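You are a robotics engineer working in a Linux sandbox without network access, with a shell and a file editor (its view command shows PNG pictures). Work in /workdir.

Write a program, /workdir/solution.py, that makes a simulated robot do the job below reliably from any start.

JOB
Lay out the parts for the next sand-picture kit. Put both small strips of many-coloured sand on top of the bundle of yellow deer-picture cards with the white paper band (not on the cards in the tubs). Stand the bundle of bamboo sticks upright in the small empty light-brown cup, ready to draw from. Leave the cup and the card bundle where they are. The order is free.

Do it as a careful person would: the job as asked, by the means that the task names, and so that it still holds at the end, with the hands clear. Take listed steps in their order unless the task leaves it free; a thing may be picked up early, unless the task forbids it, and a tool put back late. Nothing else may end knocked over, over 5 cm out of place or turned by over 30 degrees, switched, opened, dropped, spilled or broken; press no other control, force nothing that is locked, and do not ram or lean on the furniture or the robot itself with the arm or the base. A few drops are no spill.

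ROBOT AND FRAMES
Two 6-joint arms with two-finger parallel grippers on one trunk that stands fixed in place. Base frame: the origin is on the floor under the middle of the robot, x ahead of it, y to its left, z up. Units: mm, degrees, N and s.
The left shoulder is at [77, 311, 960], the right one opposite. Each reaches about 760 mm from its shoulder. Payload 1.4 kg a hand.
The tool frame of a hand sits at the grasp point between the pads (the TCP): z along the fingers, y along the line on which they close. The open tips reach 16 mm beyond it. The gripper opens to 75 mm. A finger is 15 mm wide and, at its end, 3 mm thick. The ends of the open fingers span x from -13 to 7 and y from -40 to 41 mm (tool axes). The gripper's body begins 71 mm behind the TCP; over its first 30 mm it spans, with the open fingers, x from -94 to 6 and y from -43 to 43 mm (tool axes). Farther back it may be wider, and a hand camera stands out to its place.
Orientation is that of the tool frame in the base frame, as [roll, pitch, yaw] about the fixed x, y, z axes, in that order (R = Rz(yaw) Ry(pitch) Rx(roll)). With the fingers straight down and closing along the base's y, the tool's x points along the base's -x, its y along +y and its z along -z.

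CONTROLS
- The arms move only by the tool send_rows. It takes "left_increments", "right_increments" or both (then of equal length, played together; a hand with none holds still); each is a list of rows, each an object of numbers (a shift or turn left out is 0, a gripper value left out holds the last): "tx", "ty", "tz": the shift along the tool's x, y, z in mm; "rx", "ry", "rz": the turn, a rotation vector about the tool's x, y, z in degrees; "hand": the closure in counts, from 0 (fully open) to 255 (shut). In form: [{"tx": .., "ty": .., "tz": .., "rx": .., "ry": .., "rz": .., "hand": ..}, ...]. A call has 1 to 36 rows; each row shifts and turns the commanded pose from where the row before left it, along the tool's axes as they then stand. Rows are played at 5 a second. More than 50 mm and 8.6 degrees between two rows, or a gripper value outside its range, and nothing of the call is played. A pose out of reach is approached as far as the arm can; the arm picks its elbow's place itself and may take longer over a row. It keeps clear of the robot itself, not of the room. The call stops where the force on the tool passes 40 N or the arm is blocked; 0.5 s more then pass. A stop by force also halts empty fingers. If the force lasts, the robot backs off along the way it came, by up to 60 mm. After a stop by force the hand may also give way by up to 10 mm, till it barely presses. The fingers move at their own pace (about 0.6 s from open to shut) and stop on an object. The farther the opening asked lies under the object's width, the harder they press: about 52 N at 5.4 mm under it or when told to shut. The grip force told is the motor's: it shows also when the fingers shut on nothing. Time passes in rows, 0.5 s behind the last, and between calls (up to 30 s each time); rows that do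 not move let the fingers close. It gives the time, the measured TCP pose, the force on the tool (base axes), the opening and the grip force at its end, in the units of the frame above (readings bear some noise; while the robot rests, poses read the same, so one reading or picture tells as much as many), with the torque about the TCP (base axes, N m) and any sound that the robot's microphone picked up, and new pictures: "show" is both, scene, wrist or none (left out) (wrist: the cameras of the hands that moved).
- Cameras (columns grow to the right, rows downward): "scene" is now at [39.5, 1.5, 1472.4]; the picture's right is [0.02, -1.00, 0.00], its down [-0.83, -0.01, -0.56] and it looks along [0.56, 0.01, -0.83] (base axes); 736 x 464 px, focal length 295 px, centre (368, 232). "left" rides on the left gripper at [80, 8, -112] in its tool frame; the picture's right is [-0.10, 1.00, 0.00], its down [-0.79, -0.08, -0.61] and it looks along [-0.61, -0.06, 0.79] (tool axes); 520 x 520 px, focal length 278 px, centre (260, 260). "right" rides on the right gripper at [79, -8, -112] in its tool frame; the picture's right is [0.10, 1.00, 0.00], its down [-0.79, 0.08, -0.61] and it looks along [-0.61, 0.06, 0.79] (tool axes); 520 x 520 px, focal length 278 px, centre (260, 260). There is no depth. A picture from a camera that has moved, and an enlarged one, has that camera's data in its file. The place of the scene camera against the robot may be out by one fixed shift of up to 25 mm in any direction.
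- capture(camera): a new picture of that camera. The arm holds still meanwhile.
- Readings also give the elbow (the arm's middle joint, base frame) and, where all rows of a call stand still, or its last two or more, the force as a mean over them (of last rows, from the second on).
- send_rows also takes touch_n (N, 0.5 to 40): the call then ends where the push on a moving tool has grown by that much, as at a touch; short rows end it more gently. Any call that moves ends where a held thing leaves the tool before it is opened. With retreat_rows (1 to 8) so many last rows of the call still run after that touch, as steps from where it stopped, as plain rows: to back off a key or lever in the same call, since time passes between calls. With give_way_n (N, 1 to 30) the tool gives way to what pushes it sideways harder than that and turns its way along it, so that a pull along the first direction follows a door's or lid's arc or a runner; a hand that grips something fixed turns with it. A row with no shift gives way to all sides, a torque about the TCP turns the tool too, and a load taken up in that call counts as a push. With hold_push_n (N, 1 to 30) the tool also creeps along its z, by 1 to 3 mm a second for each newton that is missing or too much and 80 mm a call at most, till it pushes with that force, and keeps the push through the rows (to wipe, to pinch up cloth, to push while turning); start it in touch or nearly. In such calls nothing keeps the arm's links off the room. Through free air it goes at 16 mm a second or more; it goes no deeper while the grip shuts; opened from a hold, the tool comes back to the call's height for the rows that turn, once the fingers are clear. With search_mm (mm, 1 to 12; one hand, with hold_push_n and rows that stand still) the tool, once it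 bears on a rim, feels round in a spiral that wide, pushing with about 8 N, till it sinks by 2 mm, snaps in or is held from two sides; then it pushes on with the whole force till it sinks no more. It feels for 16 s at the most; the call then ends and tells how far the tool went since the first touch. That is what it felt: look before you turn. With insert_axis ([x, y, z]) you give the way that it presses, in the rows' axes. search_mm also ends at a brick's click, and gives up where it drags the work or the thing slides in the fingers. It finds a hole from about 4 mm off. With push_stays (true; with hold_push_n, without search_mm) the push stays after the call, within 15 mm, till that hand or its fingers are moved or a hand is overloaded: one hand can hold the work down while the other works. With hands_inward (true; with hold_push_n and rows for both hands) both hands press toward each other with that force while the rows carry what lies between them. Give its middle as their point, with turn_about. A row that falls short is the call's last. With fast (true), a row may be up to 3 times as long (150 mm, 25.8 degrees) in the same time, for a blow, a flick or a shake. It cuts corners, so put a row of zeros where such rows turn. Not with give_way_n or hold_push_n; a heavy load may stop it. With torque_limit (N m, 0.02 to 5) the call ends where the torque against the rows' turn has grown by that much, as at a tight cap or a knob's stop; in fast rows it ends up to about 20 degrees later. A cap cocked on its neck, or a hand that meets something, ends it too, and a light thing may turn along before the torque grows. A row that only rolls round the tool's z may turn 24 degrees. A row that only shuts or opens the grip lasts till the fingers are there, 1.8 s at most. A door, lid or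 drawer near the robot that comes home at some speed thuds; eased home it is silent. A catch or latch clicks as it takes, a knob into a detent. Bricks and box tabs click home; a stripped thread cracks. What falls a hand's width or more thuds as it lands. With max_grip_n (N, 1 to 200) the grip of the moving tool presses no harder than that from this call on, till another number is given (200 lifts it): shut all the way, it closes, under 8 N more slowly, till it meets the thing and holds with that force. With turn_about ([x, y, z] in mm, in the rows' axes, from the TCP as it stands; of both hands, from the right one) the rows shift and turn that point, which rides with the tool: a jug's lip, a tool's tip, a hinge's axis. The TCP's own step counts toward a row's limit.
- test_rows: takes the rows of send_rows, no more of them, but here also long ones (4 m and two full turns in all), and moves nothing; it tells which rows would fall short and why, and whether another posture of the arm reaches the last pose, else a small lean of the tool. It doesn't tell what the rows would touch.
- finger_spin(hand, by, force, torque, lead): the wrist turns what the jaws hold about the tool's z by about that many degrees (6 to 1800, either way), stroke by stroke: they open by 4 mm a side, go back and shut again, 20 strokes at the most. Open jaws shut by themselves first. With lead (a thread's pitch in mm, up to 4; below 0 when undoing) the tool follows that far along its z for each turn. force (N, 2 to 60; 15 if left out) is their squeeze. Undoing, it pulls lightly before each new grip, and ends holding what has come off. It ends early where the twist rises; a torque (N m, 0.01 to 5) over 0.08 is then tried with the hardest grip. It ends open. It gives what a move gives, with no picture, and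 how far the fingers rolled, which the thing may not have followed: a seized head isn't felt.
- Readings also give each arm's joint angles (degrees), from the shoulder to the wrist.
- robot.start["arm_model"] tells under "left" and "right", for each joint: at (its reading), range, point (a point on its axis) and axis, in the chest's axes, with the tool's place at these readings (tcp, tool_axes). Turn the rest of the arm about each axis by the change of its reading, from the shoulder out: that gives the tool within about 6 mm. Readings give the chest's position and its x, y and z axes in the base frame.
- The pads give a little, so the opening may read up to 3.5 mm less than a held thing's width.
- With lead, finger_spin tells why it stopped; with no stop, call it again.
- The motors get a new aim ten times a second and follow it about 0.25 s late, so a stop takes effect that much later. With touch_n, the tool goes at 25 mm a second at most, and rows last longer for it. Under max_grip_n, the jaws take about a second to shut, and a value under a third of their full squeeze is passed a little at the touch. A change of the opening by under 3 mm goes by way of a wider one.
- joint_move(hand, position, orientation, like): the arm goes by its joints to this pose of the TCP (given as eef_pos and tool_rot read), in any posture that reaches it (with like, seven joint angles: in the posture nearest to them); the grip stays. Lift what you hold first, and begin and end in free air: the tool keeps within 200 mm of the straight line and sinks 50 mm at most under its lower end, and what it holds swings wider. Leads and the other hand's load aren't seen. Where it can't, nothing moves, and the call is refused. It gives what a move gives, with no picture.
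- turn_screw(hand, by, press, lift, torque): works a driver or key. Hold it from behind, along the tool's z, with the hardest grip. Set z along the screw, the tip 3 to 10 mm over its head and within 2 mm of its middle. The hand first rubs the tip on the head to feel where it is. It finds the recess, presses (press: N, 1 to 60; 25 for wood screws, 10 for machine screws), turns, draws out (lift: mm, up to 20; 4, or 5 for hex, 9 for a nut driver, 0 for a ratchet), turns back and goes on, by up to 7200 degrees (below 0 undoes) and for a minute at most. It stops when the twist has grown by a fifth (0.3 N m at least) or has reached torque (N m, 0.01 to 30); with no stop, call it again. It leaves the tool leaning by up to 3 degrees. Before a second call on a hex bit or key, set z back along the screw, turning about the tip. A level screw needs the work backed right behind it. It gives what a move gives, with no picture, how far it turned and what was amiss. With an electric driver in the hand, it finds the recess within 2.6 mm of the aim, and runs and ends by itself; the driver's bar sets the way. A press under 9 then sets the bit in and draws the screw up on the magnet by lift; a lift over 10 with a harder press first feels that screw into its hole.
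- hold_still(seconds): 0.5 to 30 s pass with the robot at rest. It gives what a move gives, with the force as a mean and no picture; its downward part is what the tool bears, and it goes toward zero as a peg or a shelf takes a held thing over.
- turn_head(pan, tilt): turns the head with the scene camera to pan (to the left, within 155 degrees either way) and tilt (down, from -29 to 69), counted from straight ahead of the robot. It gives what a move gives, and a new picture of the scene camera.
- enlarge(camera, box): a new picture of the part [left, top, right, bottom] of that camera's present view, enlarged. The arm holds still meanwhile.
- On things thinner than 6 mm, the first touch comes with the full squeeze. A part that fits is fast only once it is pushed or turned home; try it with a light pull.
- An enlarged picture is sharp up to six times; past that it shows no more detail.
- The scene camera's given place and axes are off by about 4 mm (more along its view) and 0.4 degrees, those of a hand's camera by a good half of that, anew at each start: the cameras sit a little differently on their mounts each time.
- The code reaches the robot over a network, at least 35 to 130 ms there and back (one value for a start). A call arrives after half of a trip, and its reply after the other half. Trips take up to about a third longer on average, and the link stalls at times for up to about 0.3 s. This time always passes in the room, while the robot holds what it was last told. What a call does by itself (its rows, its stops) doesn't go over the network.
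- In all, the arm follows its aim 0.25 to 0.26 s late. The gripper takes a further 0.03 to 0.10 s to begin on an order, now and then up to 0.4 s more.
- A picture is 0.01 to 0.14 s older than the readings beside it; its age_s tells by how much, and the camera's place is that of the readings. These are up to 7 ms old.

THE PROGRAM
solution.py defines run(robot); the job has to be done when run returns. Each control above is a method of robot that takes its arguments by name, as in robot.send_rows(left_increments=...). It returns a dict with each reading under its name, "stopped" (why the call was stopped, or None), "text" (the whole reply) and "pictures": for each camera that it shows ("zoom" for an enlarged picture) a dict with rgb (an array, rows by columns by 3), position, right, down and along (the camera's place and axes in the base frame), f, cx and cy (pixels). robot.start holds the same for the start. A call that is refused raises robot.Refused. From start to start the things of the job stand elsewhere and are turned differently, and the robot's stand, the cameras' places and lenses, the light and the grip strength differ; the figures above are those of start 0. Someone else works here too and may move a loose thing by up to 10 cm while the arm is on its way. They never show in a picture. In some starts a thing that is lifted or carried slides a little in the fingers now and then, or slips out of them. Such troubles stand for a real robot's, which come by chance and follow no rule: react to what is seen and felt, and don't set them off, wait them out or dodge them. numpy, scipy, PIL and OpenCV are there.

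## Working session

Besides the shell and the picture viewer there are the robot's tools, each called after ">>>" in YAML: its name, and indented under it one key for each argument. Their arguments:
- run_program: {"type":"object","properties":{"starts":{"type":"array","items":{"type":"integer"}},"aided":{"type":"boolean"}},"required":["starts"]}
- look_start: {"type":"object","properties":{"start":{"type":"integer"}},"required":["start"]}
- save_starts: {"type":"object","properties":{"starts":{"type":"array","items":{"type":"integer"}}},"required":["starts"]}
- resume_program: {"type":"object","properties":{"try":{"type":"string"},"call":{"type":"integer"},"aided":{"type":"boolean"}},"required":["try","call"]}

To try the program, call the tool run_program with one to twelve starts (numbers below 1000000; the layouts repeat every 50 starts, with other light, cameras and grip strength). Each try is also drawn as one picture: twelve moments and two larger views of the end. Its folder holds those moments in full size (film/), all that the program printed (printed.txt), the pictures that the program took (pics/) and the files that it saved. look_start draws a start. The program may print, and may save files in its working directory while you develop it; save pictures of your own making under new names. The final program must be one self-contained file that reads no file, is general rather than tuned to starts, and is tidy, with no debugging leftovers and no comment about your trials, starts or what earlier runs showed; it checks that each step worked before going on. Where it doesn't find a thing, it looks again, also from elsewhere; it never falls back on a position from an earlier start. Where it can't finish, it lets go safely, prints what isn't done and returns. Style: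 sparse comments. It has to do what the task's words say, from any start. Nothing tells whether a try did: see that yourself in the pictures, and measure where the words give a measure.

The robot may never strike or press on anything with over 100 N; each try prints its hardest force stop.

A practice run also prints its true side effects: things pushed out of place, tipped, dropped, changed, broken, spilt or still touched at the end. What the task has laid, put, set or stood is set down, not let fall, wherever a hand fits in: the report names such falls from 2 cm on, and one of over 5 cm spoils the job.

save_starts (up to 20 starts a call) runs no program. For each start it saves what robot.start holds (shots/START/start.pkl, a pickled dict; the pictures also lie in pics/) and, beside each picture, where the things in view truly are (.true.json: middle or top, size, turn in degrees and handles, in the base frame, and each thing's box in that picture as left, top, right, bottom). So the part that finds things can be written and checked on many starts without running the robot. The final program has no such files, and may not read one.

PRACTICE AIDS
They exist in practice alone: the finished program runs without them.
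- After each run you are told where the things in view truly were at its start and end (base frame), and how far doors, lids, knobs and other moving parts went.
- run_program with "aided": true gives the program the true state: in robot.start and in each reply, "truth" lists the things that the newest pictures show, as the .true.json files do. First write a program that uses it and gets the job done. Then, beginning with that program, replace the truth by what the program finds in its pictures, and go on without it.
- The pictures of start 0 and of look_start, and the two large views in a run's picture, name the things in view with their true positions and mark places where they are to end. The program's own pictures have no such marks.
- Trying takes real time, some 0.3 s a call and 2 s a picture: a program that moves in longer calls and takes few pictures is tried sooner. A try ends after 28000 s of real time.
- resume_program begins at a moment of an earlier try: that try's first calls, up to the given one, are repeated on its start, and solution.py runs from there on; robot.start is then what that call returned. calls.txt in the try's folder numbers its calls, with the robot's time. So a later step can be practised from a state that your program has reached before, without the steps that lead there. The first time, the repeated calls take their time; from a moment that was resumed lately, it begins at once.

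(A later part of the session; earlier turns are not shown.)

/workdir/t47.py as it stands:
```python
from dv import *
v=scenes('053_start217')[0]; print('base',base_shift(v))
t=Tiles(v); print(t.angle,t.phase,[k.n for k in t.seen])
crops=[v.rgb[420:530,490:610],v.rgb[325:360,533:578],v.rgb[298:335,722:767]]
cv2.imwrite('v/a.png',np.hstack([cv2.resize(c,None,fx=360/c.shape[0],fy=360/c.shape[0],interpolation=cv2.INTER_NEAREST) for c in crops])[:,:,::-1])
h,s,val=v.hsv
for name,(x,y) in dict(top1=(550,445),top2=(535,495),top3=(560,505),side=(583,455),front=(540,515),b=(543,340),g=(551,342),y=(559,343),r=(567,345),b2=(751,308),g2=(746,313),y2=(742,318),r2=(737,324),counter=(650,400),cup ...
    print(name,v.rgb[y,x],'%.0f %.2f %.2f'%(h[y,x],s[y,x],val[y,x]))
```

```bash
cd /workdir; cat src/c_arm.py
```

```text
class Setback(Exception):
    """A step did not work out; the job goes on from a fresh look."""


@dataclass
class Pose:
    p: np.ndarray
    R: np.ndarray

    def shifted(self, up=0.0, back=0.0):
        return Pose(self.p + up * UP - back * self.R[:, 2], self.R)

    def carries(self, thing):
        """A thing given in tool axes, in the counter's frame."""
        return replace(thing, foot=self.p + self.R @ thing.foot, axes=self.R @ thing.axes)

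    def grips(self, thing):
        """A thing given in the counter's frame, in tool axes."""
        return replace(thing, foot=(thing.foot - self.p) @ self.R, axes=self.R.T @ thing.axes)


def forward(side, q):
    pitch = q[1] + q[2] + q[3]
    angles = np.radians([q[1], q[1] + q[2] - ELBOW_BEND, pitch])
    links = np.array([UPPER_ARM, FOREARM, WRIST])
    swing = rot(2, q[0])
    R = swing @ rot(1, pitch) @ rot(0, q[4]) @ rot(2, q[5])
    return Pose(SHOULDER[side] + swing @ [20 + links @ np.sin(angles), 0, links @ np.cos(angles)] + R @ TOOL, R)


def inverse(side, pose):
    """Joint angles with the elbow up; out of reach, those of the stretched arm."""
    w = pose.p - pose.R @ TOOL - SHOULDER[side]
    swing = heading_of(w)
    M = rot(2, -swing) @ pose.R
    pitch = np.arctan2(M[0, 2], M[2, 2]) % (2 * np.pi)
    r, z = np.hypot(w[0], w[1]) - 20 - WRIST * np.sin(pitch), w[2] - WRIST * np.cos(pitch)
    bend = np.arccos(np.clip((r * r + z * z - UPPER_ARM ** 2 - FOREARM ** 2) / (2 * UPPER_ARM * FOREARM), -1, 1))
    lift = np.arctan2(r, z) - np.arctan2(FOREARM * np.sin(bend), UPPER_ARM + FOREARM * np.cos(bend))
    q = np.degrees([0, lift, bend, pitch - lift - bend, -np.arcsin(M[1, 2]), np.arctan2(M[1, 0], M[1, 1])])
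    return q + [swing, 0, ELBOW_BEND, -ELBOW_BEND, 0, 0]


def fingertips_at(point, heading, lean):
    """The pose whose lowest fingertip edge is at the point; a positive lean tips the fingers toward heading."""
    R = rot(2, heading) @ rot(1, 180 - lean)
    p = point - R @ [-1.5, 0, TIP - 5]
    p[2] = point[2] - min((R @ [x, 0, TIP])[2] for x in (-7, 5.5))
    return Pose(p, R)


# A finger's back edge and thickness at each tool z, and balls (x, y, z, radius) for the rest of the hand.
PROFILE = ((16, -7, 3), (10, -13, 4), (4, -18, 5), (-4, -25, 7), (-13, -33, 11), (-24, -42, 17), (-37, -60, 26),
           (-48, -96, 27), (-58, -96, 27))
FINGER = np.vstack([grid(np.linspace(back, 6, 2 + (6 - back) // 12), (0, thick), [z]) for z, back, thick in PROFILE])
BODY = np.vstack([np.c_[grid(np.linspace(-90, 2, 6), np.linspace(-40, 40, 5), [-62, -85]), np.full(60, 10)],
                  np.c_[grid([0, 25, 50, 70], [-8, 8], [-118]), np.full(8, 12)],
                  [[87, -8, -120, 22], [87, 8, -120, 22], [-44, 0, -115, 36], [-44, 0, -166, 62]]])


def hand_balls(pose, opening, load=None):
    finger = FINGER + [0, opening / 2, 0]
    balls = np.vstack([np.pad(np.vstack([finger, finger * [1, -1, 1]]), ((0, 0), (0, 1))), BODY])
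    if load is not None:
        balls = np.vstack([balls, np.pad(load.foot + solid_points(load.kind) @ load.axes.T, ((0, 0), (0, 1)))])
    return pose.p + balls[:, :3] @ pose.R.T, balls[:, 3]


def solid_points(kind):
    if kind == "strip":
        return grid(np.linspace(-0.5, 0.5, 5), [-0.5, 0, 0.5], [0, 1]) * STRIP
    return round_shape(((0, 13), (20, 14), (40, 15.5), (STICKS_HEIGHT, 15.5)))[::3]


def outside(excess):
    return np.linalg.norm(np.maximum(excess, 0), axis=1) + np.minimum(excess.max(1), 0)


def body_distance(points):
    """From the robot's base plate and its shoulders."""
    plate = outside(abs(points - PLATE.mean(0)) - (PLATE[1] - PLATE[0]) / 2)
    beyond = abs(points[:, 2] - 950) - 100
    shoulders = [np.maximum(np.hypot(*(points - s)[:, :2].T) - 60, beyond) for s in SHOULDER.values()]
    return np.min([plate, *shoulders], 0)


def distance_to(thing, points):
    q = thing.local(points)
    if thing.kind in ("cards", "strip"):
        size = CARDS if thing.kind == "cards" else STRIP
        return outside(abs(q - size[2] / 2 * UP) - size / 2)
    radius, height = (CUP[-1][1], CUP_HEIGHT) if thing.kind == "cup" else (STICKS_WIDTH / 2, STICKS_HEIGHT)
    return outside(np.stack([np.hypot(q[:, 0], q[:, 1]) - radius, abs(q[:, 2] - height / 2) - height / 2], 1))


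class Scene:
    """What is known to lie on the counter."""
    CELL, CORNER, CLUTTER_HEIGHT = 3.0, np.array([-100.0, -900.0]), 14.0

    def __init__(self):
        self.cards = self.cup = self.sticks = self.dropped = None
        self.strips, self.places, self.base = [], [], np.zeros(3)
        self.clutter = np.full((350, 600), 999.0)

    @property
    def things(self):
        return [t for t in (self.cards, self.cup, self.sticks, *self.strips) if t is not None]

    @property
    def missing(self):
        kinds = [kind for kind in ("cards", "cup", "sticks") if getattr(self, kind) is None]
        return kinds + ["strip"] * (2 - len(self.strips))

    @property
    def out_of_place(self):
        """The sticks and strips that are not at their goal, or got there only by falling."""
        things, dropped = [t for t in (self.sticks, *self.strips) if t is not None], self.dropped
        alike = [t for t in things if dropped and t.kind == dropped.kind and dropped.foot[2] > t.foot[2] + 18]
        fallen = min(alike, key=lambda t: apart(t.foot, dropped.foot), default=None)
        return [t for t in things if t is fallen or not self.is_at_goal(t)]

    def goal_of(self, thing):
        return self.cards if thing.kind == "strip" else self.cup

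    def support(self, thing):
        """The cards or the cup, if the thing rests on or in them."""
        goal = self.goal_of(thing)
        return goal if goal is not None and thing.upright and distance_to(goal, thing.foot[None])[0] < 0.5 else None

    def is_at_goal(self, thing):
        if thing.kind == "sticks":
            return self.support(thing) is not None and apart(thing.foot, self.cup.foot) < 13
        alone = all(gap_between(thing, s) > -5 for s in self.strips if s is not thing)
        return alone and on_cards(self.cards, thing.points, -6)

    def seat_sticks(self):
        if self.sticks is not None and self.support(self.sticks) is not None:
            self.sticks.foot[2] = TABLE + CUP_FLOOR

    def add(self, thing):
        if thing.kind == "strip":
            self.strips.append(thing)
        else:
            self.sticks = thing

    def remove(self, thing):
        self.strips = [s for s in self.strips if s is not thing]
        self.sticks = None if thing is self.sticks else self.sticks
        if self.dropped is not None and self.dropped.kind == thing.kind:
            self.dropped = None

    def behind_plate(self, view):
        view.cover = view.silhouette(self.base + grid(*np.linspace(PLATE[0] - 2, PLATE[1] + 2, 20).T))
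        return view

    def observe(self, views):
        """Find everything anew in the head's view, or what is missing in the last of the hand views after it."""
        for kind, find in (("cards", find_cards), ("cup", find_cup), ("sticks", find_sticks)):
            if len(views) == 1 or getattr(self, kind) is None:
                setattr(self, kind, find(views[-1], getattr(self, kind)))
        self.seat_sticks()
        self.strips = []
        for view in views:
            seen = find_strips(view, self.cards)
            self.strips += [s for s in seen if all(apart(s.foot, t.foot) > 14 for t in self.strips)]
        self.strips = sorted(self.strips, key=lambda s: apart(s.foot, (self.cards or s).foot))[:2]
        self.places += [t.foot for t in self.things if all(apart(t.foot, p) > 30 for p in self.places)]
        self.map_clutter(views[0])

    def map_clutter(self, view):
        """Distances from whatever else is coloured or dark on the counter."""
        cells = np.moveaxis(np.indices(self.clutter.shape), 0, -1)
        points = np.insert(cells * self.CELL + self.CORNER, 2, TABLE, -1)
        own = sum(view.silhouette(t.grown(1.25)) for t in self.things) + view.cover
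        _, s, v = view.hsv
        uv = view.project(points).astype(np.float32)
        masks = (morph(mask & (own == 0), cv2.MORPH_OPEN, 2) for mask in ((s > 0.25) & (v > 0.25), v < 0.3))
        coloured, dark = (cv2.remap(mask.astype(np.uint8), uv, None, cv2.INTER_NEAREST) > 0 for mask in masks)
        free = ~(coloured | (dark & (points[..., 0] > 280)))
        self.clutter = (cv2.distanceTransform(free.astype(np.uint8), cv2.DIST_L2, 5) - 0.5) * self.CELL

    def room_at(self, points):
        cells = np.rint((points[..., :2] - self.CORNER) / self.CELL).astype(int)
        cells = cells.clip(0, np.array(self.clutter.shape) - 1)
        return self.clutter[cells[..., 0], cells[..., 1]]


class Arm:
    """One arm, with a running estimate of how its joints and base differ from their readings."""

    def __init__(self, link, side, scene):
        self.link, self.side, self.scene = link, side, scene
        self.offsets = np.zeros(9)
        self.covariance = np.diag(np.array([2.5] * 6 + [10, 10, 8]) ** 2)
        self.lead = np.zeros(6)
        self.shifts, self.tried = [], []
        self.load = self.aim = None
        self.held_width, self.aligned = 0.0, False
        self.parked = np.array([95.0 if side == "left" else -95.0, -10, 100, 80, 0, 0])
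        self.hand_view()

    def read(self, name):
        return self.link.readings[f"{self.side}_{name}"]

    @property
    def joints(self):
        R = Rotation.from_euler("xyz", self.read("tool_rot"), degrees=True).as_matrix()
        return inverse(self.side, Pose(np.array(self.read("eef_pos")), R))

    @property
    def opening(self):
        return self.read("opening")

    @property
    def pose(self):
        return self.pose_at(self.joints)

    def pose_at(self, q, offsets=None):
        offsets = self.offsets if offsets is None else offsets
        pose = forward(self.side, q + offsets[:6])
        return Pose(pose.p + offsets[6:], pose.R)

    def solve(self, pose):
        return inverse(self.side, Pose(pose.p - self.offsets[6:], pose.R)) - self.offsets[:6]

    def leeway(self, pose):
        """Degrees left to the nearest joint limit, less for the stretching elbow; negative out of reach."""
        q = self.solve(pose)
        bend = (q[2] + min(self.offsets[2] + 4, 0) - JOINT_RANGE[2, 0]) / 2.5
        return min((q - JOINT_RANGE[:, 0]).min(), (JOINT_RANGE[:, 1] - q).min(), bend)

    def own_room(self, pose, opening, load=None):
        """The hand's distance from the robot's body, both as it is and as the robot reads it."""
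        if pose.p[0] > 480:
            return 99.0
        points, radii = hand_balls(pose, opening, load)
        true = (body_distance(points - self.scene.base) - radii).min()
        points, radii = hand_balls(forward(self.side, self.solve(pose)), opening)
        return min(true, (body_distance(points) - radii).min()) - 5

    def clearance(self, pose, opening, ignore=(), load=None, low=0.0):
        """The hand's distance from everything known; its parts within low of the TCP may come down to the counter."""
        points, radii = hand_balls(pose, opening, load)
        height = points[:, 2] - TABLE
        distances = [np.maximum(self.scene.room_at(points), height - Scene.CLUTTER_HEIGHT),
                     np.where(np.linalg.norm(points - pose.p, axis=1) >= low, height, 99)]
        distances += [distance_to(t, points) for t in self.scene.things if t not in ignore]
        return min((np.min(distances, 0) - radii).min(), self.own_room(pose, opening, load))

    def rows(self, path, speed):
        """Increments along a path of joint angles, eased at both ends."""
        dense = np.vstack([np.linspace(a, b, 12, endpoint=False) for a, b in zip(path, path[1:])] + [path[-1]])
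        poses = [forward(self.side, q) for q in dense]
        cost = np.cumsum([0] + [max(np.linalg.norm(b.p - a.p) / speed, angle_between(a.R, b.R) / 7.5) + 1e-9
                                for a, b in zip(poses, poses[1:])])
        count = int(np.ceil(cost[-1]))
        weights = np.r_[0.5, np.ones(count - 1), 0.5] if count > 1 else np.ones(1)
        marks = np.r_[0, np.cumsum(weights)] * cost[-1] / weights.sum()
        poses = [forward(self.side, np.array([np.interp(m, cost, column) for column in dense.T])) for m in marks]
        steps = [[*((b.p - a.p) @ a.R), *(turn_between(a.R, b.R) @ a.R)] for a, b in zip(poses, poses[1:])]
        return [dict(zip(("tx", "ty", "tz", "rx", "ry", "rz"), map(float, step))) for step in steps]

    def send(self, rows, opening=None, **options):
        if opening is not None:
            rows[0]["hand"] = int(np.clip(round(255 * (1 - opening / OPEN)), 0, 255))
        for i in range(0, len(rows), 36):
            reply = self.link.call("send_rows", **{f"{self.side}_increments": rows[i:i + 36]}, **options)
            if reply["stopped"]:
                break
        return reply

    def check(self, reply, held_up=False):
        trouble = reply["stopped"] or ("out of reach" if "out of reach" in reply["text"] else held_up and "held up")
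        if trouble:
            self.relax()
        if self.load is not None and self.opening < self.held_width - 6:
            self.scene.dropped, self.load, self.aim = self.pose.carries(self.load), None, None
            raise Setback(f"the {NAMES[self.scene.dropped.kind]} slipped out of the fingers")
        if trouble:
            raise Setback(f"the {self.side} arm did not get there: {trouble}")

    def relax(self):
        """Make the present pose the commanded one, so that the hand stops pushing."""
        self.lead = np.zeros(6)
        with suppress(Setback):
            self.link.call("joint_move", hand=self.side, position=self.read("eef_pos"),
                           orientation=self.read("tool_rot"), like=self.read("joint angles"))

    def move(self, path, speed, opening=None):
        """Through these joint angles; the command leads each joint by what its friction holds back."""
        start, path = self.joints, np.clip(path, *(JOINT_RANGE + [-3, 3]).T)
        commands = [start + self.lead]
        for a, b in zip([start, *path], path):
            lead = FRICTION * np.tanh((b - a) / FRICTION_TRAVEL) - SAG
            commands += [a + lead, b + lead]
        reply = self.send(self.rows(commands, speed), opening)
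        short = path[-1] - self.joints
        self.lead = lead + 0.75 * short
        self.check(reply, abs(short).max() > 4.5 or np.linalg.norm(self.pose_at(path[-1]).p - self.pose.p) > 22)

    def line(self, goal, opening=None):
        self.move([self.solve(goal)], 10.0, opening)

    def settle(self, goal, across=1.5, vertical=2.0):
        for _ in range(5):
            error = goal.p - self.pose.p
            if np.hypot(*error[:2]) < across and abs(error[2]) < vertical:
                return
            self.line(goal)
        if np.linalg.norm(goal.p - self.pose.p) > 3 * max(across, vertical):
            raise Setback(f"the {self.side} hand does not settle")

    def lower(self, goal, step=10.0):
        """Straight down in short steps; gives the height over the goal at which the hand came to rest."""
        while (height := self.pose.p[2] - goal.p[2]) > 1.2:
            self.line(goal.shifted(max(height - step, 0) if height > step + 3 else 0))
            if height - (self.pose.p[2] - goal.p[2]) < 0.3 * min(height, step):
                break
        return self.pose.p[2] - goal.p[2]

    def touch_down(self, goal):
        """Straight down to about the goal, till the fingertips rest on something."""
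        self.lower(goal.shifted(4))
        self.line(self.pose.shifted(-5))
        for _ in range(3):
            before = self.pose
            self.line(before.shifted(-7.5))
            if before.p[2] - self.pose.p[2] < 2:
                break

    def path_is_clear(self, path, opening, margin):
        def room(pose):
            return self.clearance(pose, opening, load=self.load)

        dense = np.vstack([np.linspace(a, b, 2 + int(abs(b - a).max() / 2)) for a, b in zip(path, path[1:])])
        poses = [self.pose_at(q) for q in dense]
        ends = [(pose.p, room(pose) - 3) for pose in (poses[0], poses[-1])]
        return all(room(pose) >= min(margin, *(least + np.linalg.norm(pose.p - p) / 4 for p, least in ends))
                   for pose in poses)

    def above(self, pose, height, opening):
        """A reachable pose that much higher: straight up, or else partly back along the fingers."""
        for back in (0, 0.25, 0.5, 0.75, 1):
            higher = pose.shifted(height * (1 + back * pose.R[2, 2]), height * back)
            if self.leeway(higher) > 0 and self.own_room(higher, opening) > 0:
                return higher
        return self.pose_at((self.solve(pose) - np.array([0, 0.15, 0, 0, 0, 0]) * height).clip(*JOINT_RANGE.T))

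    def lift(self, height, straight=16.0):
        clear = self.pose.shifted(straight)
        self.move([self.solve(clear), self.solve(self.above(clear, height - straight, self.opening))], 10.0)

    def route(self, goal, opening, must):
        def raised(q, height):
            return self.solve(self.above(self.pose_at(q), height, opening))

        start = self.joints
        options = [[]]
        for height in (25, 55, 90, 140):
            a, b = raised(start, height), raised(goal, height)
            options += [[a, b], [a, raised((a + b) / 2, height), b]]
        a, b = raised(start, 50), raised(goal, 50)
        for lift, bend, wrist in ((20, 85, 65), (0, 90, 60)):
            c, d = (np.array([q[0], lift, bend, wrist, 0, q[5]]) for q in (start, goal))
            options += [[a, c, b], [a, d, b], [a, c, d, b]]
        for margin in (28, 15, 5):
            for via in options:
                if self.path_is_clear([start, *via, goal], opening, margin):
                    return [start, *via, goal]
        if not must:
            raise Setback(f"the {self.side} arm has no clear way")
        return [start, *options[-1], goal]

    def travel(self, goal, opening=None, must=False):
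        path = self.route(self.solve(goal), max(self.opening, opening or 0), must)
        self.move(path[1:], 40.0 if self.load is None else 28.0, opening)

    def park(self):
        if abs(self.joints - self.parked).max() > 12:
            self.travel(self.pose_at(self.parked), must=True)

    def hand_view(self):
        """The newest hand picture, with the camera's place on the hand corrected."""
        view, read = View(self.link.readings["pictures"][self.side]), forward(self.side, self.joints)
        if self.opening > OPEN - 1.5 and (shift := camera_shift(view, read.p, read.R)) is not None:
            self.shifts.append(shift)
        if self.shifts:
            view.position += read.R @ np.median(self.shifts, 0)
        return view

    def look(self):
        """A hand picture, placed by the tile joints; this also corrects the arm's offsets."""
        self.check(self.send([{}], show="wrist"))
        view, q = self.hand_view(), self.joints
        read = forward(self.side, q)

        def view_at(offsets):
            true = self.pose_at(q, offsets)
            R = true.R @ read.R.T
            return view.moved(R, true.p - R @ read.p)

        drift = np.diag(np.array([0.3, 0.4, 0.5, 0.8, 0.4, 0.4, 1, 1, 1]) ** 2)
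        result = self.link.tiles.align(view_at, self.offsets, self.covariance + drift)
        if result is not None:
            self.offsets, self.covariance = result
        self.aligned = result is not None
        return self.scene.behind_plate(view_at(self.offsets))

    def set_opening(self, opening):
        self.send([{}], opening)

    def release(self):
        """Ease off first, or the opening fingers drag what they rest on."""
        self.line(self.pose.shifted(1.5))
        self.load = None
        self.set_opening(self.opening + RELEASE + 2)

    def grip(self, force, low, high):
        self.send([{}], 0, max_grip_n=force)
        self.send([{}])
        self.held_width = self.opening
        return low < self.opening < high


class Link:
    """The robot, with its latest readings."""

    def __init__(self, robot):
        self.robot, self.readings, self.tiles = robot, dict(robot.start), None

    def call(self, name, **arguments):
        try:
            reply = getattr(self.robot, name)(**arguments)
        except self.robot.Refused as refusal:
            raise Setback(f"{name} was refused: {refusal}") from None
        self.readings.update(reply)
        return reply
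```

```bash
cd /workdir; cat src/d_plan.py src/e_job.py
```

```text
@dataclass(frozen=True)
class Grasp:
    """How a hand takes a thing: turned against its heading, leaning, with the fingertips ahead of and over its foot."""
    cost: float
    width: float
    spare: float
    turn: float
    lean: float
    ahead: float
    height: float
    skew: float = 0.0

    @property
    def opening(self):
        return min(self.width + self.spare + 0.4 * abs(self.skew), OPEN)

    def pose(self, thing):
        heading = thing.heading + self.turn
        point = thing.foot + self.ahead * level(heading) + self.height * UP
        return fingertips_at(point, heading + self.skew, self.lean)

    def load(self, thing):
        """The thing in tool axes, once the closing fingers have squared it."""
        return replace(self, skew=0).pose(thing).grips(thing)


def strip_grasps():
    ways = ((STRIP[1], (0, 180), (0, -13, 13, -19), (0, -10, 10, -20, 20, -30, 30)),
            (STRIP[0], (90, 270), (0, -5), (0, -7, 7, -14, 14)))
    for width, *choices in ways:
        for turning, ahead, skew, spare, lean in product(*choices, (20, 12), LEANS):
            cost = (lean / 22) ** 2 * (3 if lean < 0 else 1) + (20 - spare) / 6
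            cost += 2.5 + abs(ahead) / 3 + abs(skew) / 4 if width == STRIP[0] else abs(ahead) / 8 + abs(skew) / 6
            yield Grasp(cost, width, spare, turning, lean, ahead, 0.5, skew)


def upright_grasps():
    for turning, spare, lean in product(range(0, 360, 15), (36, 18), LEANS):
        yield Grasp((lean / 25) ** 2 + (36 - spare) / 9, STICKS_WIDTH, spare, turning, lean, 0, 49)


def lying_grasps():
    for turning, along, spare, lean in product((0, 180), (47, 33, 19), (26, 14), LEANS):
        cost = (26 - spare) / 9 + (47 - along) / 7
        yield Grasp(cost, STICKS_WIDTH, spare, turning, lean, (-along if turning else along) + 0.1 * lean, -10.5)


LEANS = (-28, -23, -17, -9, 0, 8, 15, 21, 27, 32, 36, 40, 43, 46, 48)
# A strip this far out is first drawn nearer, unless it can be taken in a way that costs no more than this.
FAR, SURE_GRASP = 600.0, 5.5
STRIP_GRASPS, UPRIGHT_GRASPS, LYING_GRASPS = (
    sorted(grasps(), key=lambda g: g.cost) for grasps in (strip_grasps, upright_grasps, lying_grasps))
PLAIN_GRASPS = [g for g in STRIP_GRASPS if (g.ahead, g.skew, g.spare) == (0, 0, 20) and g.lean in (-17, 0, 21, 32, 43)]
END_GRASPS = [g for g in LYING_GRASPS if (g.cost, g.turn, g.lean) == (0, 180, 46)]


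def approach_height(thing, support):
    """From how high the hand comes straight down to take or put the thing."""
    if thing.kind == "strip":
        return 14.0
    return CUP_HEIGHT + 6 if support is not None else 28.0


def tightness(arm, pose, opening, thing, ignore=None):
    """A cost for taking or putting the thing at this hand pose; infinite if the arm cannot."""
    if (leeway := arm.leeway(pose)) < 0:
        return np.inf
    support = arm.scene.support(thing)
    height = approach_height(thing, support)
    leeway = min(leeway, arm.leeway(pose.shifted(height + 2)), arm.leeway(pose.shifted(height, 40)))
    room, load = 99 if leeway >= 0 else -1, pose.grips(thing)
    for rise in (0, height / 2, height + 2, height + 24):
        if room >= 1.5:
            higher = pose.shifted(rise) if rise < height + 3 else arm.above(pose, rise, opening)
            room = min(room, arm.clearance(higher, opening, (thing, support, ignore), low=FINGER_LENGTH),
                       arm.own_room(higher, opening, load))
    if room < 1.5:
        return np.inf
    repeats = sum(distance(pose, tried) < 0.5 for tried in arm.tried)
    return max(8 - leeway, 0) / 4 + max(9 - room, 0) / 2 + (arm.solve(pose)[5] / 150) ** 2 + 3 * repeats


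def distance(a, b):
    return np.linalg.norm(a.p - b.p) / 100 + angle_between(a.R, b.R) / 40


def ranked(slots):
    """Slots are (cost, the thing as it would stand there)."""
    return sorted((slot for slot in slots if slot[0] < np.inf), key=lambda slot: slot[0])


def turned(slots, angles):
    return [(cost, replace(thing, axes=rot(2, angle) @ thing.axes)) for cost, thing in slots for angle in angles]


def crowding(gap):
    return max(16 - gap, 0) / 4 + max(6 - gap, 0) if gap > 2 else np.inf


def card_places(cards):
    for angle, u, v in product(range(0, 180, 15), sorted(range(-42, 43, 7), key=abs), (0, -9, 9, -18, 18, -24, 24)):
        margin = (CARDS[:2] / 2 - np.abs([u, v]) - abs(rot(2, angle)[:2, :2]) @ STRIP[:2] / 2).min()
        if margin > -1:
            cost = max(11 - margin, 0) / 3 + max(3 - margin, 0) / 2 + abs(angle - 90) / 90 + (u * u + v * v) / 1500
            yield cost, Thing("strip", cards.foot + cards.axes @ [u, v, CARDS[2]], cards.axes @ rot(2, angle))


def card_slots(arms, strip):
    """Places on the cards that are clear of a strip lying there, or leave a good one to the strip that follows."""
    scene = arms[0].scene
    others = [s for s in scene.strips if s is not strip]
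    lying = [s for s in others if scene.support(s) is not None]
    slots = card_places(scene.cards)
    slots = ranked((cost + sum(crowding(gap_between(slot, s)) for s in lying), slot) for cost, slot in slots)
    if others and not lying:
        slots = ranked((cost + awkwardness(arms, slot, strip, PLAIN_GRASPS), slot) for cost, slot in slots)
        slots = ranked((cost + second_best(slot, slots), slot) for cost, slot in slots) or slots
    return turned(slots, (0, 180))


def awkwardness(arms, slot, thing, grasps):
    least = np.inf
    for grasp, arm in product(grasps, arms):
        if grasp.cost < least - 1:
            least = min(least, grasp.cost + tightness(arm, grasp.pose(slot), grasp.width + RELEASE, slot, thing))
    return least


def second_best(first, slots):
    least = np.inf
    for cost, slot in slots:
        if cost < least and apart(first.foot, slot.foot) > STRIP[1] + 6:
            least = min(least, cost + crowding(gap_between(first, slot) - 4))
    return least


def cup_slots(cup):
    return turned([(0.0, Thing("sticks", cup.foot + CUP_FLOOR * UP, np.eye(3)))], range(0, 360, 15))


def counter_slots(arms, thing, toward):
    """Bare spots between places where things have stood, which are sure to be on the counter."""
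    scene = arms[0].scene
    between = [a + (b - a) * t for a, b, t in product(scene.places, scene.places, (0, 0.25, 0.5))]
    cells = {tuple(np.rint(p[:2] / 25) * 25) for p in between}
    points = np.array([[x, y, TABLE] for x, y in sorted(cells)])
    room = np.min([scene.room_at(points)] + [distance_to(t, points) for t in scene.things if t is not thing], 0)
    spots = ranked((apart(p, toward) / 60, p) for p in points[room > 50])
    slots = [(cost, Thing(thing.kind, p, np.eye(3))) for cost, p in spots[:25] + spots[25::4]]
    slots = turned(slots, range(0, 360, 30))
    if not thing.upright:
        # If it cannot be stood up in one go, it is first laid where a hand can come at its top end.
        for (cost, p), heading in product(spots[::len(spots) // 30 + 1], range(120, 241, 30)):
            laid = replace(lying_sticks([*p[:2], heading]), axes=rot(2, heading - thing.heading) @ thing.axes)
            slots.append((20 + cost / 3 + awkwardness(arms, laid, thing, END_GRASPS), laid))
    return ranked(slots)


def pose_for(load, goal):
    """The hand pose that brings a held thing to the goal."""
    R = goal.axes @ load.axes.T
    return Pose(goal.foot - R @ load.foot, R)


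def best_goal(arm, load, width, slots, ignore=None, bound=np.inf):
    """(cost, goal) of the best slot for a held thing."""
    choice = np.inf, None
    for cost, goal in slots:
        if cost >= min(choice[0], bound):
            break
        cost += tightness(arm, pose_for(load, goal).shifted(1), width + RELEASE, goal, ignore)
        if cost < choice[0]:
            choice = cost, goal
    return choice


def plan(arms, thing, slots):
    """(arm, grasp) for taking the thing so that the same hand can put it in one of the slots, or None."""
    grasps = STRIP_GRASPS if thing.kind == "strip" else UPRIGHT_GRASPS if thing.upright else LYING_GRASPS
    least, choice, puts = np.inf, None, {}
    for grasp, arm in product(grasps, arms):
        if not slots or grasp.cost + slots[0][0] >= least:
            break
        cost = grasp.cost + apart(SHOULDER[arm.side], thing.foot) / 1000
        cost += tightness(arm, grasp.pose(thing), grasp.opening, thing)
        if cost + slots[0][0] < least:
            key = arm.side, grasp.width, grasp.lean, grasp.ahead
            if key not in puts:
                puts[key] = best_goal(arm, grasp.load(thing), grasp.width, slots, thing, least - grasp.cost)[0]
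            if cost + puts[key] < least:
                least, choice = cost + puts[key], (arm, grasp)
    return choice


@dataclass(frozen=True)
class Rake:
    """The shut fingertips, rolled sideways for more reach, stand on a bearing from a strip and pull through it."""
    bearing: float
    turn: float
    lean: float
    roll: float

    def pose(self, strip):
        R = rot(2, strip.heading + self.turn) @ rot(1, 180 - self.lean) @ rot(2, self.roll)
        beside = STRIP[1] / 2 + 8 + 5 * abs(level(self.turn)[0])
        point = strip.foot + beside / abs(level(self.bearing)[1]) * level(strip.heading + self.bearing)
        return Pose(point - R @ [-1, -3 * np.sign(self.roll), TIP], R)


def plan_rake(arm, strip):
    """The way to stand beside a far strip and the shift that draws it nearer, or None."""
    least, choice = np.inf, None
    outward = heading_of(strip.foot - SHOULDER[arm.side]) - strip.heading
    bearings = [side + skew for side in (90, 270) for skew in range(-30, 31, 15)]
    for lean, bearing, yaw, roll in product(range(28, 61, 4), bearings, range(-30, 31, 15), (90, -90)):
        rake, gain = Rake(bearing, outward + yaw, lean, roll), level(bearing - outward)[0]
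        pose = rake.pose(strip)
        if gain < 0.3 or (leeway := min(arm.leeway(pose), arm.leeway(pose.shifted(18)))) < 0:
            continue
        skew = abs(wrap(bearing - 90, 180)) + abs(wrap(rake.turn - 90, 180)) / 3
        overlap = max(2 - distance_to(strip, hand_balls(pose, 0)[0]).min(), 0)
        repeats = sum(distance(pose, tried) < 0.3 for tried in arm.tried)
        for length in (70, 45, 25):
            cost = (lean / 25) ** 2 + skew / 12 + max(8 - leeway, 0) / 4 + overlap / 2 + repeats - gain * length / 15
            if cost < least:
                shift = -length * level(strip.heading + bearing)
                poses = [Pose(pose.p + t * shift, pose.R) for t in np.linspace(0, 1, 6)]
                room = min(arm.clearance(on_way, 0, [strip], pose.grips(strip), low=np.inf) for on_way in poses)
                if room > 4 and (cost := cost + max(22 - room, 0) / 6) < least:
                    least, choice = cost, (rake, shift)
    return choice


def overlook(arm, point, heading):
    """A pose from which the hand camera sees the point, as nearly as possible at that heading."""
    ways = product(range(-20, 41, 10), range(-180, 180, 20))
    for lean, angle in sorted(ways, key=lambda way: max(2 * way[0], -30 * way[0]) + abs(way[1])):
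        R = rot(2, heading + angle) @ rot(1, 180 - lean)
        pose = Pose(point - R @ [-20, 0, 150], R)
        if arm.leeway(pose) > 4 and arm.clearance(pose, OPEN) > 25:
            return pose
    raise Setback(f"the {arm.side} hand cannot look there")
class Job:
    ROUNDS, ATTEMPTS = 16, 6

    def __init__(self, robot):
        self.link, self.scene = Link(robot), Scene()
        self.arms = [Arm(self.link, side, self.scene) for side in SHOULDER]
        self.attempts = []

    def head_view(self):
        """The head camera's picture at twice its resolution."""
        picture = self.link.call("turn_head", pan=0, tilt=62)["pictures"]["scene"]
        h, w = (size // 2 for size in picture["rgb"].shape[:2])
        parts = [[self.link.call("enlarge", camera="scene", box=[x, y, x + w, y + h])["pictures"]["zoom"]
                  for x in (0, w)] for y in (0, h)]
        rgb = np.vstack([np.hstack([part["rgb"] for part in row]) for row in parts])
        view = View({**picture, "rgb": rgb, **{key: parts[0][0][key] for key in ("f", "cx", "cy")}})
        if self.link.tiles is None:
            self.link.tiles = Tiles(view)
            self.scene.base = base_shift(view.moved(*self.link.tiles.correction))
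            for arm in self.arms:
                arm.offsets[6:] = self.scene.base
        return self.scene.behind_plate(view.moved(*self.link.tiles.correction))

    def survey(self):
        """Find everything anew from the head, and with the hand cameras what it cannot see."""
        for arm in self.arms:
            arm.park()
        scene, views = self.scene, [self.head_view()]
        before = scene.things + [scene.dropped] * (scene.dropped is not None)
        scene.observe(views)
        if scene.missing:
            self.search(views, [t.foot for t in before if t.kind in scene.missing])

    def search(self, views, hints):
        """Look where the missing things last were, at what the head cannot make out, and then around."""
        scene, head = self.scene, views[0]
        middle, visible = np.mean(scene.places or [[400, 0, TABLE]], 0), head.visible
        patches = [p for p in lone_patches(head) if all(distance_to(t, p[None])[0] > 20 for t in scene.things)]
        points = grid((60, 200, 380, 560), np.arange(-720, 721, 180), [TABLE])
        points = [p for p in points if scene.room_at(p) > 40 and (p[0] > PLATE[1, 0] or abs(p[1]) > PLATE[1, 1])]
        around = grid((-60, 0, 60), (-60, 0, 60), [0])
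        points.sort(key=lambda p: apart(p, middle) + 400 * visible[head.pixels(p + around)].mean())
        points = hints + sorted(patches, key=lambda p: apart(p, middle)) + [p for p in points if in_reach(p, FAR)][:14]
        while points and scene.missing:
            point = points.pop(0)
            arm, other = self.nearest_arms(point)
            other.park()
            with suppress(Setback):
                view = self.look_at(arm, point)
                if arm.aligned:
                    views.append(view)
                    scene.observe(views)
                    points = [p for p in points if apart(p, point) > 40]
        for arm in self.arms:
            arm.park()

    def nearest_arms(self, point):
        return sorted(self.arms, key=lambda arm: apart(SHOULDER[arm.side], point))

    @staticmethod
    def look_at(arm, point, heading=None):
        arm.travel(overlook(arm, point, heading_of(point - SHOULDER[arm.side]) if heading is None else heading), OPEN)
        return arm.look()

    def calibrate(self, arm, toward):
        """Look at the fingertips over the counter until they have shown up clearly once."""
        below = np.array([*SHOULDER[arm.side][:2], TABLE])
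        for angle in (0, 25, -25, 50, -50):
            if not arm.shifts:
                with suppress(Setback):
                    self.look_at(arm, below + 330 * level(heading_of(toward - below) + angle))

    def find_again(self, view, thing, within, angle):
        """Update the thing from a hand view; if only the head has seen it time after time, go by that."""
        others = [s for s in self.scene.strips if s is not thing]
        seen = find_strips(view, self.scene.cards) if thing.kind == "strip" else [find_sticks(view, thing)]
        seen = [t for t in seen if t is not None and all(apart(t.foot, s.foot) > 12 for s in others)]
        found = min(seen, key=lambda t: apart(t.foot, thing.foot), default=None)
        if found and apart(found.foot, thing.foot) < within and angle_between(found.axes, thing.axes) <= angle:
            thing.foot, thing.axes = found.foot, found.axes
            self.scene.seat_sticks()
        elif self.tries(thing, 15) < 3:
            raise Setback(f"the {NAMES[thing.kind]} is not where it was")

    def goal_slots(self, thing):
        if thing.kind == "strip":
            return card_slots(self.arms, thing)
        return cup_slots(self.scene.cup) if thing.upright else []

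    def choose(self, arms, thing, slots):
        """(arm, grasp, slots) for going straight to the goal, or else to a spot nearer to it."""
        if choice := plan(arms, thing, slots):
            return *choice, slots
        slots = counter_slots(self.arms, thing, self.scene.goal_of(thing).foot)
        return *(plan(arms, thing, slots) or (None, None)), slots

    def bring(self, thing):
        slots = self.goal_slots(thing)
        arm, grasp, _ = self.choose(self.arms, thing, slots)
        if arm is None:
            # An arm's reach is known exactly only once it has taken a picture, so those near enough take turns.
            arms = self.nearest_arms(thing.foot)
            arms = [a for a in arms if apart(SHOULDER[a.side], thing.foot) < REACH - 30] or arms[:1]
            arm = arms[(self.tries(thing, 20) - 1) % len(arms)]
        self.calibrate(arm, thing.foot)
        arm.aim = grasp and grasp.pose(thing)
        self.find_again(self.look_at(arm, thing.middle, grasp and thing.heading + grasp.turn), thing, 130, 180)
        _, grasp, slots = self.choose([arm], thing, slots if thing.upright else [])
        far = apart(SHOULDER[arm.side], thing.foot) > FAR
        doubtful = grasp is None or (far and grasp.cost > SURE_GRASP and self.tries(thing, 20) < 3)
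        if thing.kind == "strip" and doubtful and (rake := plan_rake(arm, thing)):
            self.draw_nearer(arm, thing, *rake)
        elif grasp is not None:
            self.take(arm, thing, grasp)
            self.put(arm, slots)
        else:
            raise Setback(f"the {arm.side} hand cannot take the {NAMES[thing.kind]}")

    def draw_nearer(self, arm, strip, rake, shift):
        """Rake a strip along the counter; the next survey shows where it has got to."""
        arm.aim = rake.pose(strip)
        arm.set_opening(0)
        arm.travel(arm.above(arm.aim, 40, 0))
        self.find_again(arm.look(), strip, 14, 14)
        pose = rake.pose(strip)
        arm.settle(pose.shifted(16), 2, 3)
        arm.touch_down(pose)
        rest = arm.pose.shifted(-5)
        for t in np.linspace(0, 1, 6)[1:]:
            arm.line(Pose(rest.p + t * shift, rest.R))
        arm.lift(48, 28)
        arm.relax()
        arm.tried.append(arm.aim)
        arm.aim = None

    def take(self, arm, thing, grasp):
        scene = self.scene
        height = approach_height(thing, None)
        arm.aim = grasp.pose(thing)
        arm.travel(arm.above(arm.aim, height + 24, OPEN))
        view = arm.look()
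        # From here a lying bundle may show only its end.
        if thing.upright:
            self.find_again(view, thing, 14, 14)
        pose = grasp.pose(thing)
        arm.set_opening(grasp.opening)
        arm.settle(pose.shifted(height), 2, 3)
        if thing.kind == "strip":
            # A strip is so flat that the fingertips have to rest on what it lies on.
            arm.touch_down(pose)
        elif arm.lower(pose) < 7:
            arm.settle(pose)
        if arm.pose.p[2] - pose.p[2] > 3.5:
            raise Setback(f"the fingers did not get down beside the {NAMES[thing.kind]}")
        if not arm.grip(15 if thing.kind == "strip" else 20, grasp.width - 8, grasp.width + 5):
            raise Setback(f"the fingers missed the {NAMES[thing.kind]}")
        arm.load = grasp.load(thing) if thing.kind == "strip" else arm.pose.grips(thing)
        in_cup = thing.kind == "sticks" and scene.support(thing) is not None
        scene.remove(thing)
        arm.lift(36 + 30 * in_cup, 16 + 36 * in_cup)

    def check_goal(self, arm, goal):
        """The goal as the hand camera now sees it, or None if what it rests on has been moved."""
        scene, view = self.scene, arm.look()
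        support = scene.support(goal)
        strips = [s for s in scene.strips if scene.support(s) is not None]
        cover = np.any([view.silhouette(t.grown(1.15)) for t in (arm.pose.carries(arm.load), *strips)], 0)
        if support is None:
            if coloured_share(view, goal.grown(1.8), cover, 0) > 0.2:
                raise Setback("the spot is not bare")
            return goal
        found = (find_cards if support.kind == "cards" else find_cup)(view, support, cover)
        if found is None or found.score < 0.85 or found.seen < 0.35:
            if coloured_share(view, support.points, cover, 1) < 0.5:
                raise Setback(f"the {NAMES[support.kind]} is not where it was")
            return goal
        angle, shift = wrap(found.heading - support.heading, 180), apart(found.foot, support.foot)
        goal = Pose(found.foot, rot(2, angle)).carries(replace(goal, foot=goal.foot - support.foot))
        support.foot, support.axes = found.foot, rot(2, angle) @ support.axes
        if shift < 10 and abs(angle) < 10:
            return goal
        if support.kind == "cards":
            seen = [s for s in find_strips(view, support) if not cover[view.pixels(s.middle)]]
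            scene.strips = [s for s in scene.strips if s not in strips] + [s for s in seen if scene.support(s)]
        return None

    def put(self, arm, slots):
        scene = self.scene
        for _ in range(3):
            goal = best_goal(arm, arm.load, arm.held_width, slots)[1]
            if goal is None:
                raise Setback(f"the {arm.side} hand has no place for the {NAMES[arm.load.kind]}")
            height = approach_height(goal, scene.support(goal))
            arm.aim = pose_for(arm.load, goal)
            arm.travel(arm.above(arm.aim, height + 19, arm.opening))
            if (checked := self.check_goal(arm, goal)) is not None:
                break
            slots = self.goal_slots(goal)
        else:
            raise Setback("the goal keeps moving")
        pose = pose_for(arm.load, checked)
        arm.settle(pose.shifted(height), 1.8, 3)
        if arm.lower(pose.shifted(-1)) > 14:
            arm.lift(height / 2 + 16)
            raise Setback(f"the {NAMES[goal.kind]} met something on its way down")
        arm.release()
        scene.add(checked)
        arm.lift(36 if goal.kind == "strip" else 50)
        arm.aim = None

    def free_hands(self):
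        """Set down what is still held, and take the fingers away from whatever they are at."""
        for arm in self.arms:
            if arm.load is not None:
                held = arm.pose.carries(arm.load)
                with suppress(Setback):
                    self.put(arm, counter_slots(self.arms, held, held.foot))
            if arm.load is not None:
                arm.lower(arm.pose.shifted(TABLE - arm.pose.carries(arm.load).points[:, 2].min()))
            if arm.load is not None or arm.clearance(arm.pose, arm.opening) < 8:
                arm.release()
                arm.lift(50)

    def tries(self, thing, within=60):
        return sum(apart(thing.foot, p) < within for p in self.attempts)

    def next_thing(self):
        """What is still to be brought and has been tried least."""
        things = [t for t in self.scene.out_of_place if self.scene.goal_of(t) is not None]
        return min((t for t in things if self.tries(t) < self.ATTEMPTS), key=self.tries, default=None)

    def work(self):
        for number in range(self.ROUNDS + 3):
            try:
                self.free_hands()
                self.survey()
                if (thing := self.next_thing()) is None or number >= self.ROUNDS:
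                    break
                self.attempts.append(thing.foot)
                self.bring(thing)
            except (Setback, ValueError, IndexError, cv2.error) as setback:
                print(f"Trying again: {setback}.")
                for arm in self.arms:
                    if arm.aim is not None:
                        arm.tried.append(arm.aim)
                        arm.aim = None
        for kind in self.scene.missing:
            print(f"Not done: a {NAMES[kind]} was not found.")
        for thing in self.scene.out_of_place:
            print(f"Not done: a {NAMES[thing.kind]} is not in its place.")


def run(robot):
    Job(robot).work()
```

```bash
cd /workdir; cat src/z_dev.py; cat t48.py; cat t49.py; cat dv.py; cat t44.py; grep -n "\.seen" t47.py src/z_dev.py
```

```text
# ---- development logging (not part of the final file)
import pickle, sys, traceback, time as _time
np.set_printoptions(precision=1, suppress=True, linewidth=220)
_LOG = open("log.txt", "w"); _REC = []; _N = [0]; _TRUTH = {}
def log(*a):
    print(*a, file=_LOG, flush=True)
def _strip(reply):
    r = {k: v for k, v in reply.items() if k != "pictures"}
    r["pictures"] = {c: {k: v for k, v in p.items() if k != "rgb"} for c, p in (reply.get("pictures") or {}).items()}
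    return r
def _who():
    return ">".join(f.name for f in traceback.extract_stack()[:-2] if f.name not in ("wrapped", "_call", "send", "run", "<module>") and "solution" in f.filename)
_call0 = Link.call
def _call(self, name, **a):
    _N[0] += 1
    try:
        r = _call0(self, name, **a)
    except Setback as e:
        log(_N[0], "REFUSED", e); _N[0] -= 1
        raise
    _REC.append(("call", _N[0], name, a, _strip(r)))
    if r.get("stopped"):
        log(_N[0], "STOPPED", r["stopped"])
    if "sound" in r.get("text", "") or "microphone" in r.get("text", ""):
        log(_N[0], "SOUND", [l for l in r["text"].splitlines() if "sound" in l or "microphone" in l])
    for t in r.get("truth") or []:
        if "centre" in t and t["name"] in ("sand strip", "card bundle", "stick bundle", "stick cup"):
            log("      truth", t["name"], t["centre"], t.get("yaw"), t.get("tilt")) if name == "send_rows" and a.get("show") or name == "turn_head" else None
    return r
Link.call = _call
_JOB = [None]
def _show(t):
    return None if t is None else f"{t.kind} {t.foot} h{t.heading:.0f} z{t.axes[:, 2] * 100} sc{t.score:.2f} seen{t.seen:.2f}"
def _wrap(owner, name, after):
    f = getattr(owner, name) if owner else globals()[name]
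    def wrapped(*a, **k):
        t0 = _time.process_time()
        try:
            r = f(*a, **k)
        except Setback as e:
            if not getattr(e, "logged", 0):
                log("  !! SETBACK in", name, e); e.logged = 1
            raise
        after(r, a, _time.process_time() - t0)
        return r
    setattr(owner, name, wrapped) if owner else globals().__setitem__(name, wrapped)
_wrap(Job, "__init__", lambda r, a, dt: _JOB.__setitem__(0, a[0]))
def _view_rec(v):
    return dict(position=v.position, right=v.axes[:, 0], down=v.axes[:, 1], along=v.axes[:, 2], f=v.f, cx=v.centre[0], cy=v.centre[1])
def _looked(v, a, dt):
    arm = a[0]
    log(f"{_N[0]:3d} look#{sum(r[0] == 'look' for r in _REC)} o{arm.opening:.1f} aligned={arm.aligned} off{arm.offsets} p{arm.pose.p} shift{np.median(arm.shifts, 0) if arm.shifts else None} n{len(arm.shifts)} {dt:.1f}s")
    T = lambda t: None if t is None else (t.kind, t.foot, t.axes)
    _REC.append(("look", _N[0], arm.side, _view_rec(v), (arm.pose.p, arm.pose.R), T(arm.load), arm.opening, _who(), [T(t) for t in arm.scene.things]))
_wrap(Arm, "look", _looked)
def _moved(r, a, dt):
    arm = a[0]; P = arm.pose; low = min((P.p + P.R @ [x, 0, TIP])[2] for x in (-7, 5.5)) - TABLE
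    err = P.p - arm.pose_at(a[1][-1]).p
    _REC.append(("move", _N[0], _who(), err, a[1][-1] - arm.joints, arm.joints))
    log(f"{_N[0]:3d} t{arm.link.readings['clock']:.0f} {arm.side[0]} {_who()[5:][-40:]:40s} via{len(a[1]) - 1} p{P.p} err{err} tip{low:.1f} F{np.array(arm.read('ft_force'))} o{arm.opening:.1f}")
_wrap(Arm, "move", _moved)
_wrap(Arm, "grip", lambda r, a, dt: log(f"    grip {r} o{a[0].opening:.1f}"))
_wrap(Job, "head_view", lambda v, a, dt: _REC.append(("scene", _N[0], _view_rec(v))))
for _n in ("find_cards", "find_cup", "find_sticks", "held_sticks", "held_strip"):
    if _n in globals():
        _wrap(None, _n, lambda r, a, dt, n=_n: log("    ", n, _show(r), f"{dt:.1f}s"))
_wrap(None, "find_strips", lambda r, a, dt: log("     find_strips", [_show(t) for t in r]))
_wrap(None, "plan", lambda r, a, dt: log(f"     plan {len(a[2])} slots", r and (r[0].side, r[1]), f"{dt:.1f}s"))
_wrap(None, "plan_rake", lambda r, a, dt: log(f"     plan_rake", r, f"{dt:.1f}s"))
_wrap(None, "card_slots", lambda r, a, dt: log(f"     card_slots {len(r)} {dt:.1f}s"))
_wrap(None, "coloured_share", lambda r, a, dt: log(f"     coloured_share {r:.2f}"))
_wrap(Arm, "lower", lambda r, a, dt: log(f"     lowered to {r:.1f}"))
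for _n in [n for n, f in vars(Job).items() if callable(f) and n not in ("__init__", "head_view", "look_at", "tries")]:
    _wrap(Job, _n, lambda r, a, dt: None)
_run0 = run
def run(robot):
    try:
        _run0(robot)
    except Exception:
        log(traceback.format_exc()); print("EXC", traceback.format_exc()[-400:])
    finally:
        pickle.dump(_REC, open("rec.pkl", "wb"))
from dv import *
from multiprocessing import Pool
def work(run):
    S=scenes(run); v=S[0]; sc=Scene(); sc.base=base_shift(v); sc.behind_plate(v); sc.observe([v]); t=Tiles(v)
    P=[p for p in lone_patches(v) if all(distance_to(x, p[None])[0] > 20 for x in sc.things)]
    return run,sc.missing,[p[:2].round().tolist() for p in P],[len(t.washed_out(v,k)) for k in (0,1)]
if __name__=='__main__':
    runs=[r.split('/')[1] for r in sorted(glob.glob('runs/0[235][3592]_start*/rec.pkl'))]
    with Pool(2) as p:
        res=p.map(work,runs)
    print(len(res))
    for r in res:
        if r[1] or r[2] or sum(r[3]): print(*r)
from dv import *
import lib
ims=[]
b0=lib.best
def best(view,things,*a):
    print('  cands',[(t.foot[:2].round().tolist(),round(t.heading),round(t.score,2),round(t.seen,2),stands_free(view,t)) for t in things]); return b0(view,things,*a)
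lib.best=best
for run in ('039_start57','032_start157'):
    v=scenes(run)[0]; sc=Scene(); sc.base=base_shift(v); sc.behind_plate(v); print(run,find_cards(v))
    u,w=v.project(np.array([420,45,780.])).astype(int); box=np.s_[w-80:w+80,u-80:u+80]
    m=v.colour(59, 13, 0.16, bright=0.12)
    ims+=[cv2.resize(x,None,fx=2,fy=2,interpolation=cv2.INTER_NEAREST) for x in (v.rgb[box][:,:,::-1],np.dstack([m[box]*255]*3).astype(np.uint8))]
cv2.imwrite('v/a.png',np.hstack(ims))
import pickle,glob,json,os,numpy as np,cv2
from lib import *
np.set_printoptions(precision=1,suppress=True,linewidth=220)
def rec(run): return pickle.load(open(f'/workdir/runs/{run}/rec.pkl','rb'))
def pics(run):
    return sorted(glob.glob(f'/workdir/runs/{run}/pics/*.png'))
def rgb(f): return cv2.imread(f)[:,:,::-1].copy()
def looks(run):
    R=rec(run); fs=[f for f in pics(run) if f.endswith(('left.png','right.png')) and '/000_' not in f]
    L=[r for r in R if r[0]=='look']; out=[]
    T=lambda t: None if t is None else Thing(*t)
    for r,f in zip(L,fs):
        out.append(dict(n=r[1],side=r[2],view=View({**r[3],'rgb':rgb(f)}),pose=Pose(*r[4]),load=T(r[5]),opening=r[6],who=r[7],things=[T(t) for t in r[8]],file=f))
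    return out
def scenes(run):
    R=rec(run); fs=[f for f in pics(run) if f.endswith('zoom.png')]; out=[]
    for i,r in enumerate([r for r in R if r[0]=='scene']):
        z=[rgb(f) for f in fs[4*i:4*i+4]]
        v=View({**r[2],'rgb':np.vstack([np.hstack(z[:2]),np.hstack(z[2:])])}); v.cover=v.silhouette(grid(*(PLATE + [[150, 0, 0], [12, 0, 0]]).T)); out.append(v)
    return out
def reading(r,side):
    return Pose(np.array(r[side+'_eef_pos']),Rotation.from_euler('xyz',r[side+'_tool_rot'],degrees=True).as_matrix())
def lagdata(run,side):
    s=int(run.split('start')[1]); st=pickle.load(open(f'/workdir/shots/{s%50}/start.pkl','rb'))
    cmd=reading(st,side); out=[]
    for r in rec(run):
        if r[0]=='call' and r[2]=='send_rows' and side+'_increments' in r[3]:
            for x in r[3][side+'_increments']:
                g=lambda *k:np.array([x.get(i,0) for i in k])
                cmd=Pose(cmd.p+cmd.R@g('tx','ty','tz'),cmd.R@turn(g('rx','ry','rz')))
            out.append((r[1],inverse(side,cmd),inverse(side,reading(r[4],side)),r[4]['stopped']))
    return out
from lib import *
import sys
# start: (strip1 x,y,yaw),(strip2),(cards),(sticks xy),(cup xy)
def chk(n,a,b,c,s,u):
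    T=lambda k,x:standing(k,x)
    A,B,C=T('strip',a),T('strip',b),T('cards',c)
    m=[(np.array([59,38.5])-abs(C.local(t.points)[:,:2])).min() for t in (A,B)]
    print(n,'edge margins %.0f %.0f'%tuple(m),'gap %.0f'%gap_between(A,B),'sticks off %.0f'%apart(s,u))
if __name__=='__main__':
  chk(245,(490,195,149),(467,159,-30),(479,174,60),(569,-132),(568,-134))
  chk(249,(425,-33,-55),(397,-57,-71),(419,-43,-146),(501,-179),(502,-180))
  chk(201,(212,298,17),(231,261,19),(201,278,16),(438,163),(441,162))
  chk(203,(412,72,-13),(413,29,-12),(419,42,78),(483,-141),(485,-140))
  chk(205,(194,418,-96),(146,459,159),(161,431,-21),(262,205),(260,206))
  chk(208,(335,109,-24),(317,69,156),(333,93,-113),(308,-155),(307,-156))
  chk(211,(371,130,-26),(389,168,-25),(376,141,65),(476,-11),(476,-9))
  chk(213,(277,107,-39),(252,72,154),(270,93,51),(363,-147),(364,-147))
  chk(216,(413,188,101),(453,198,-78),(442,194,11),(491,-122),(492,-123))
  chk(218,(382,117,16),(396,77,17),(390,90,107),(420,-157),(419,-157))
  chk(221,(370,-86,63),(410,-108,65),(394,-103,154),(436,-283),(440,-283))
  chk(224,(249,62,-77),(294,76,-77),(274,69,13),(326,-148),(327,-148))
t47.py:3:t=Tiles(v); print(t.angle,t.phase,[k.n for k in t.seen])
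src/z_dev.py:35:    return None if t is None else f"{t.kind} {t.foot} h{t.heading:.0f} z{t.axes[:, 2] * 100} sc{t.score:.2f} seen{t.seen:.2f}"
```

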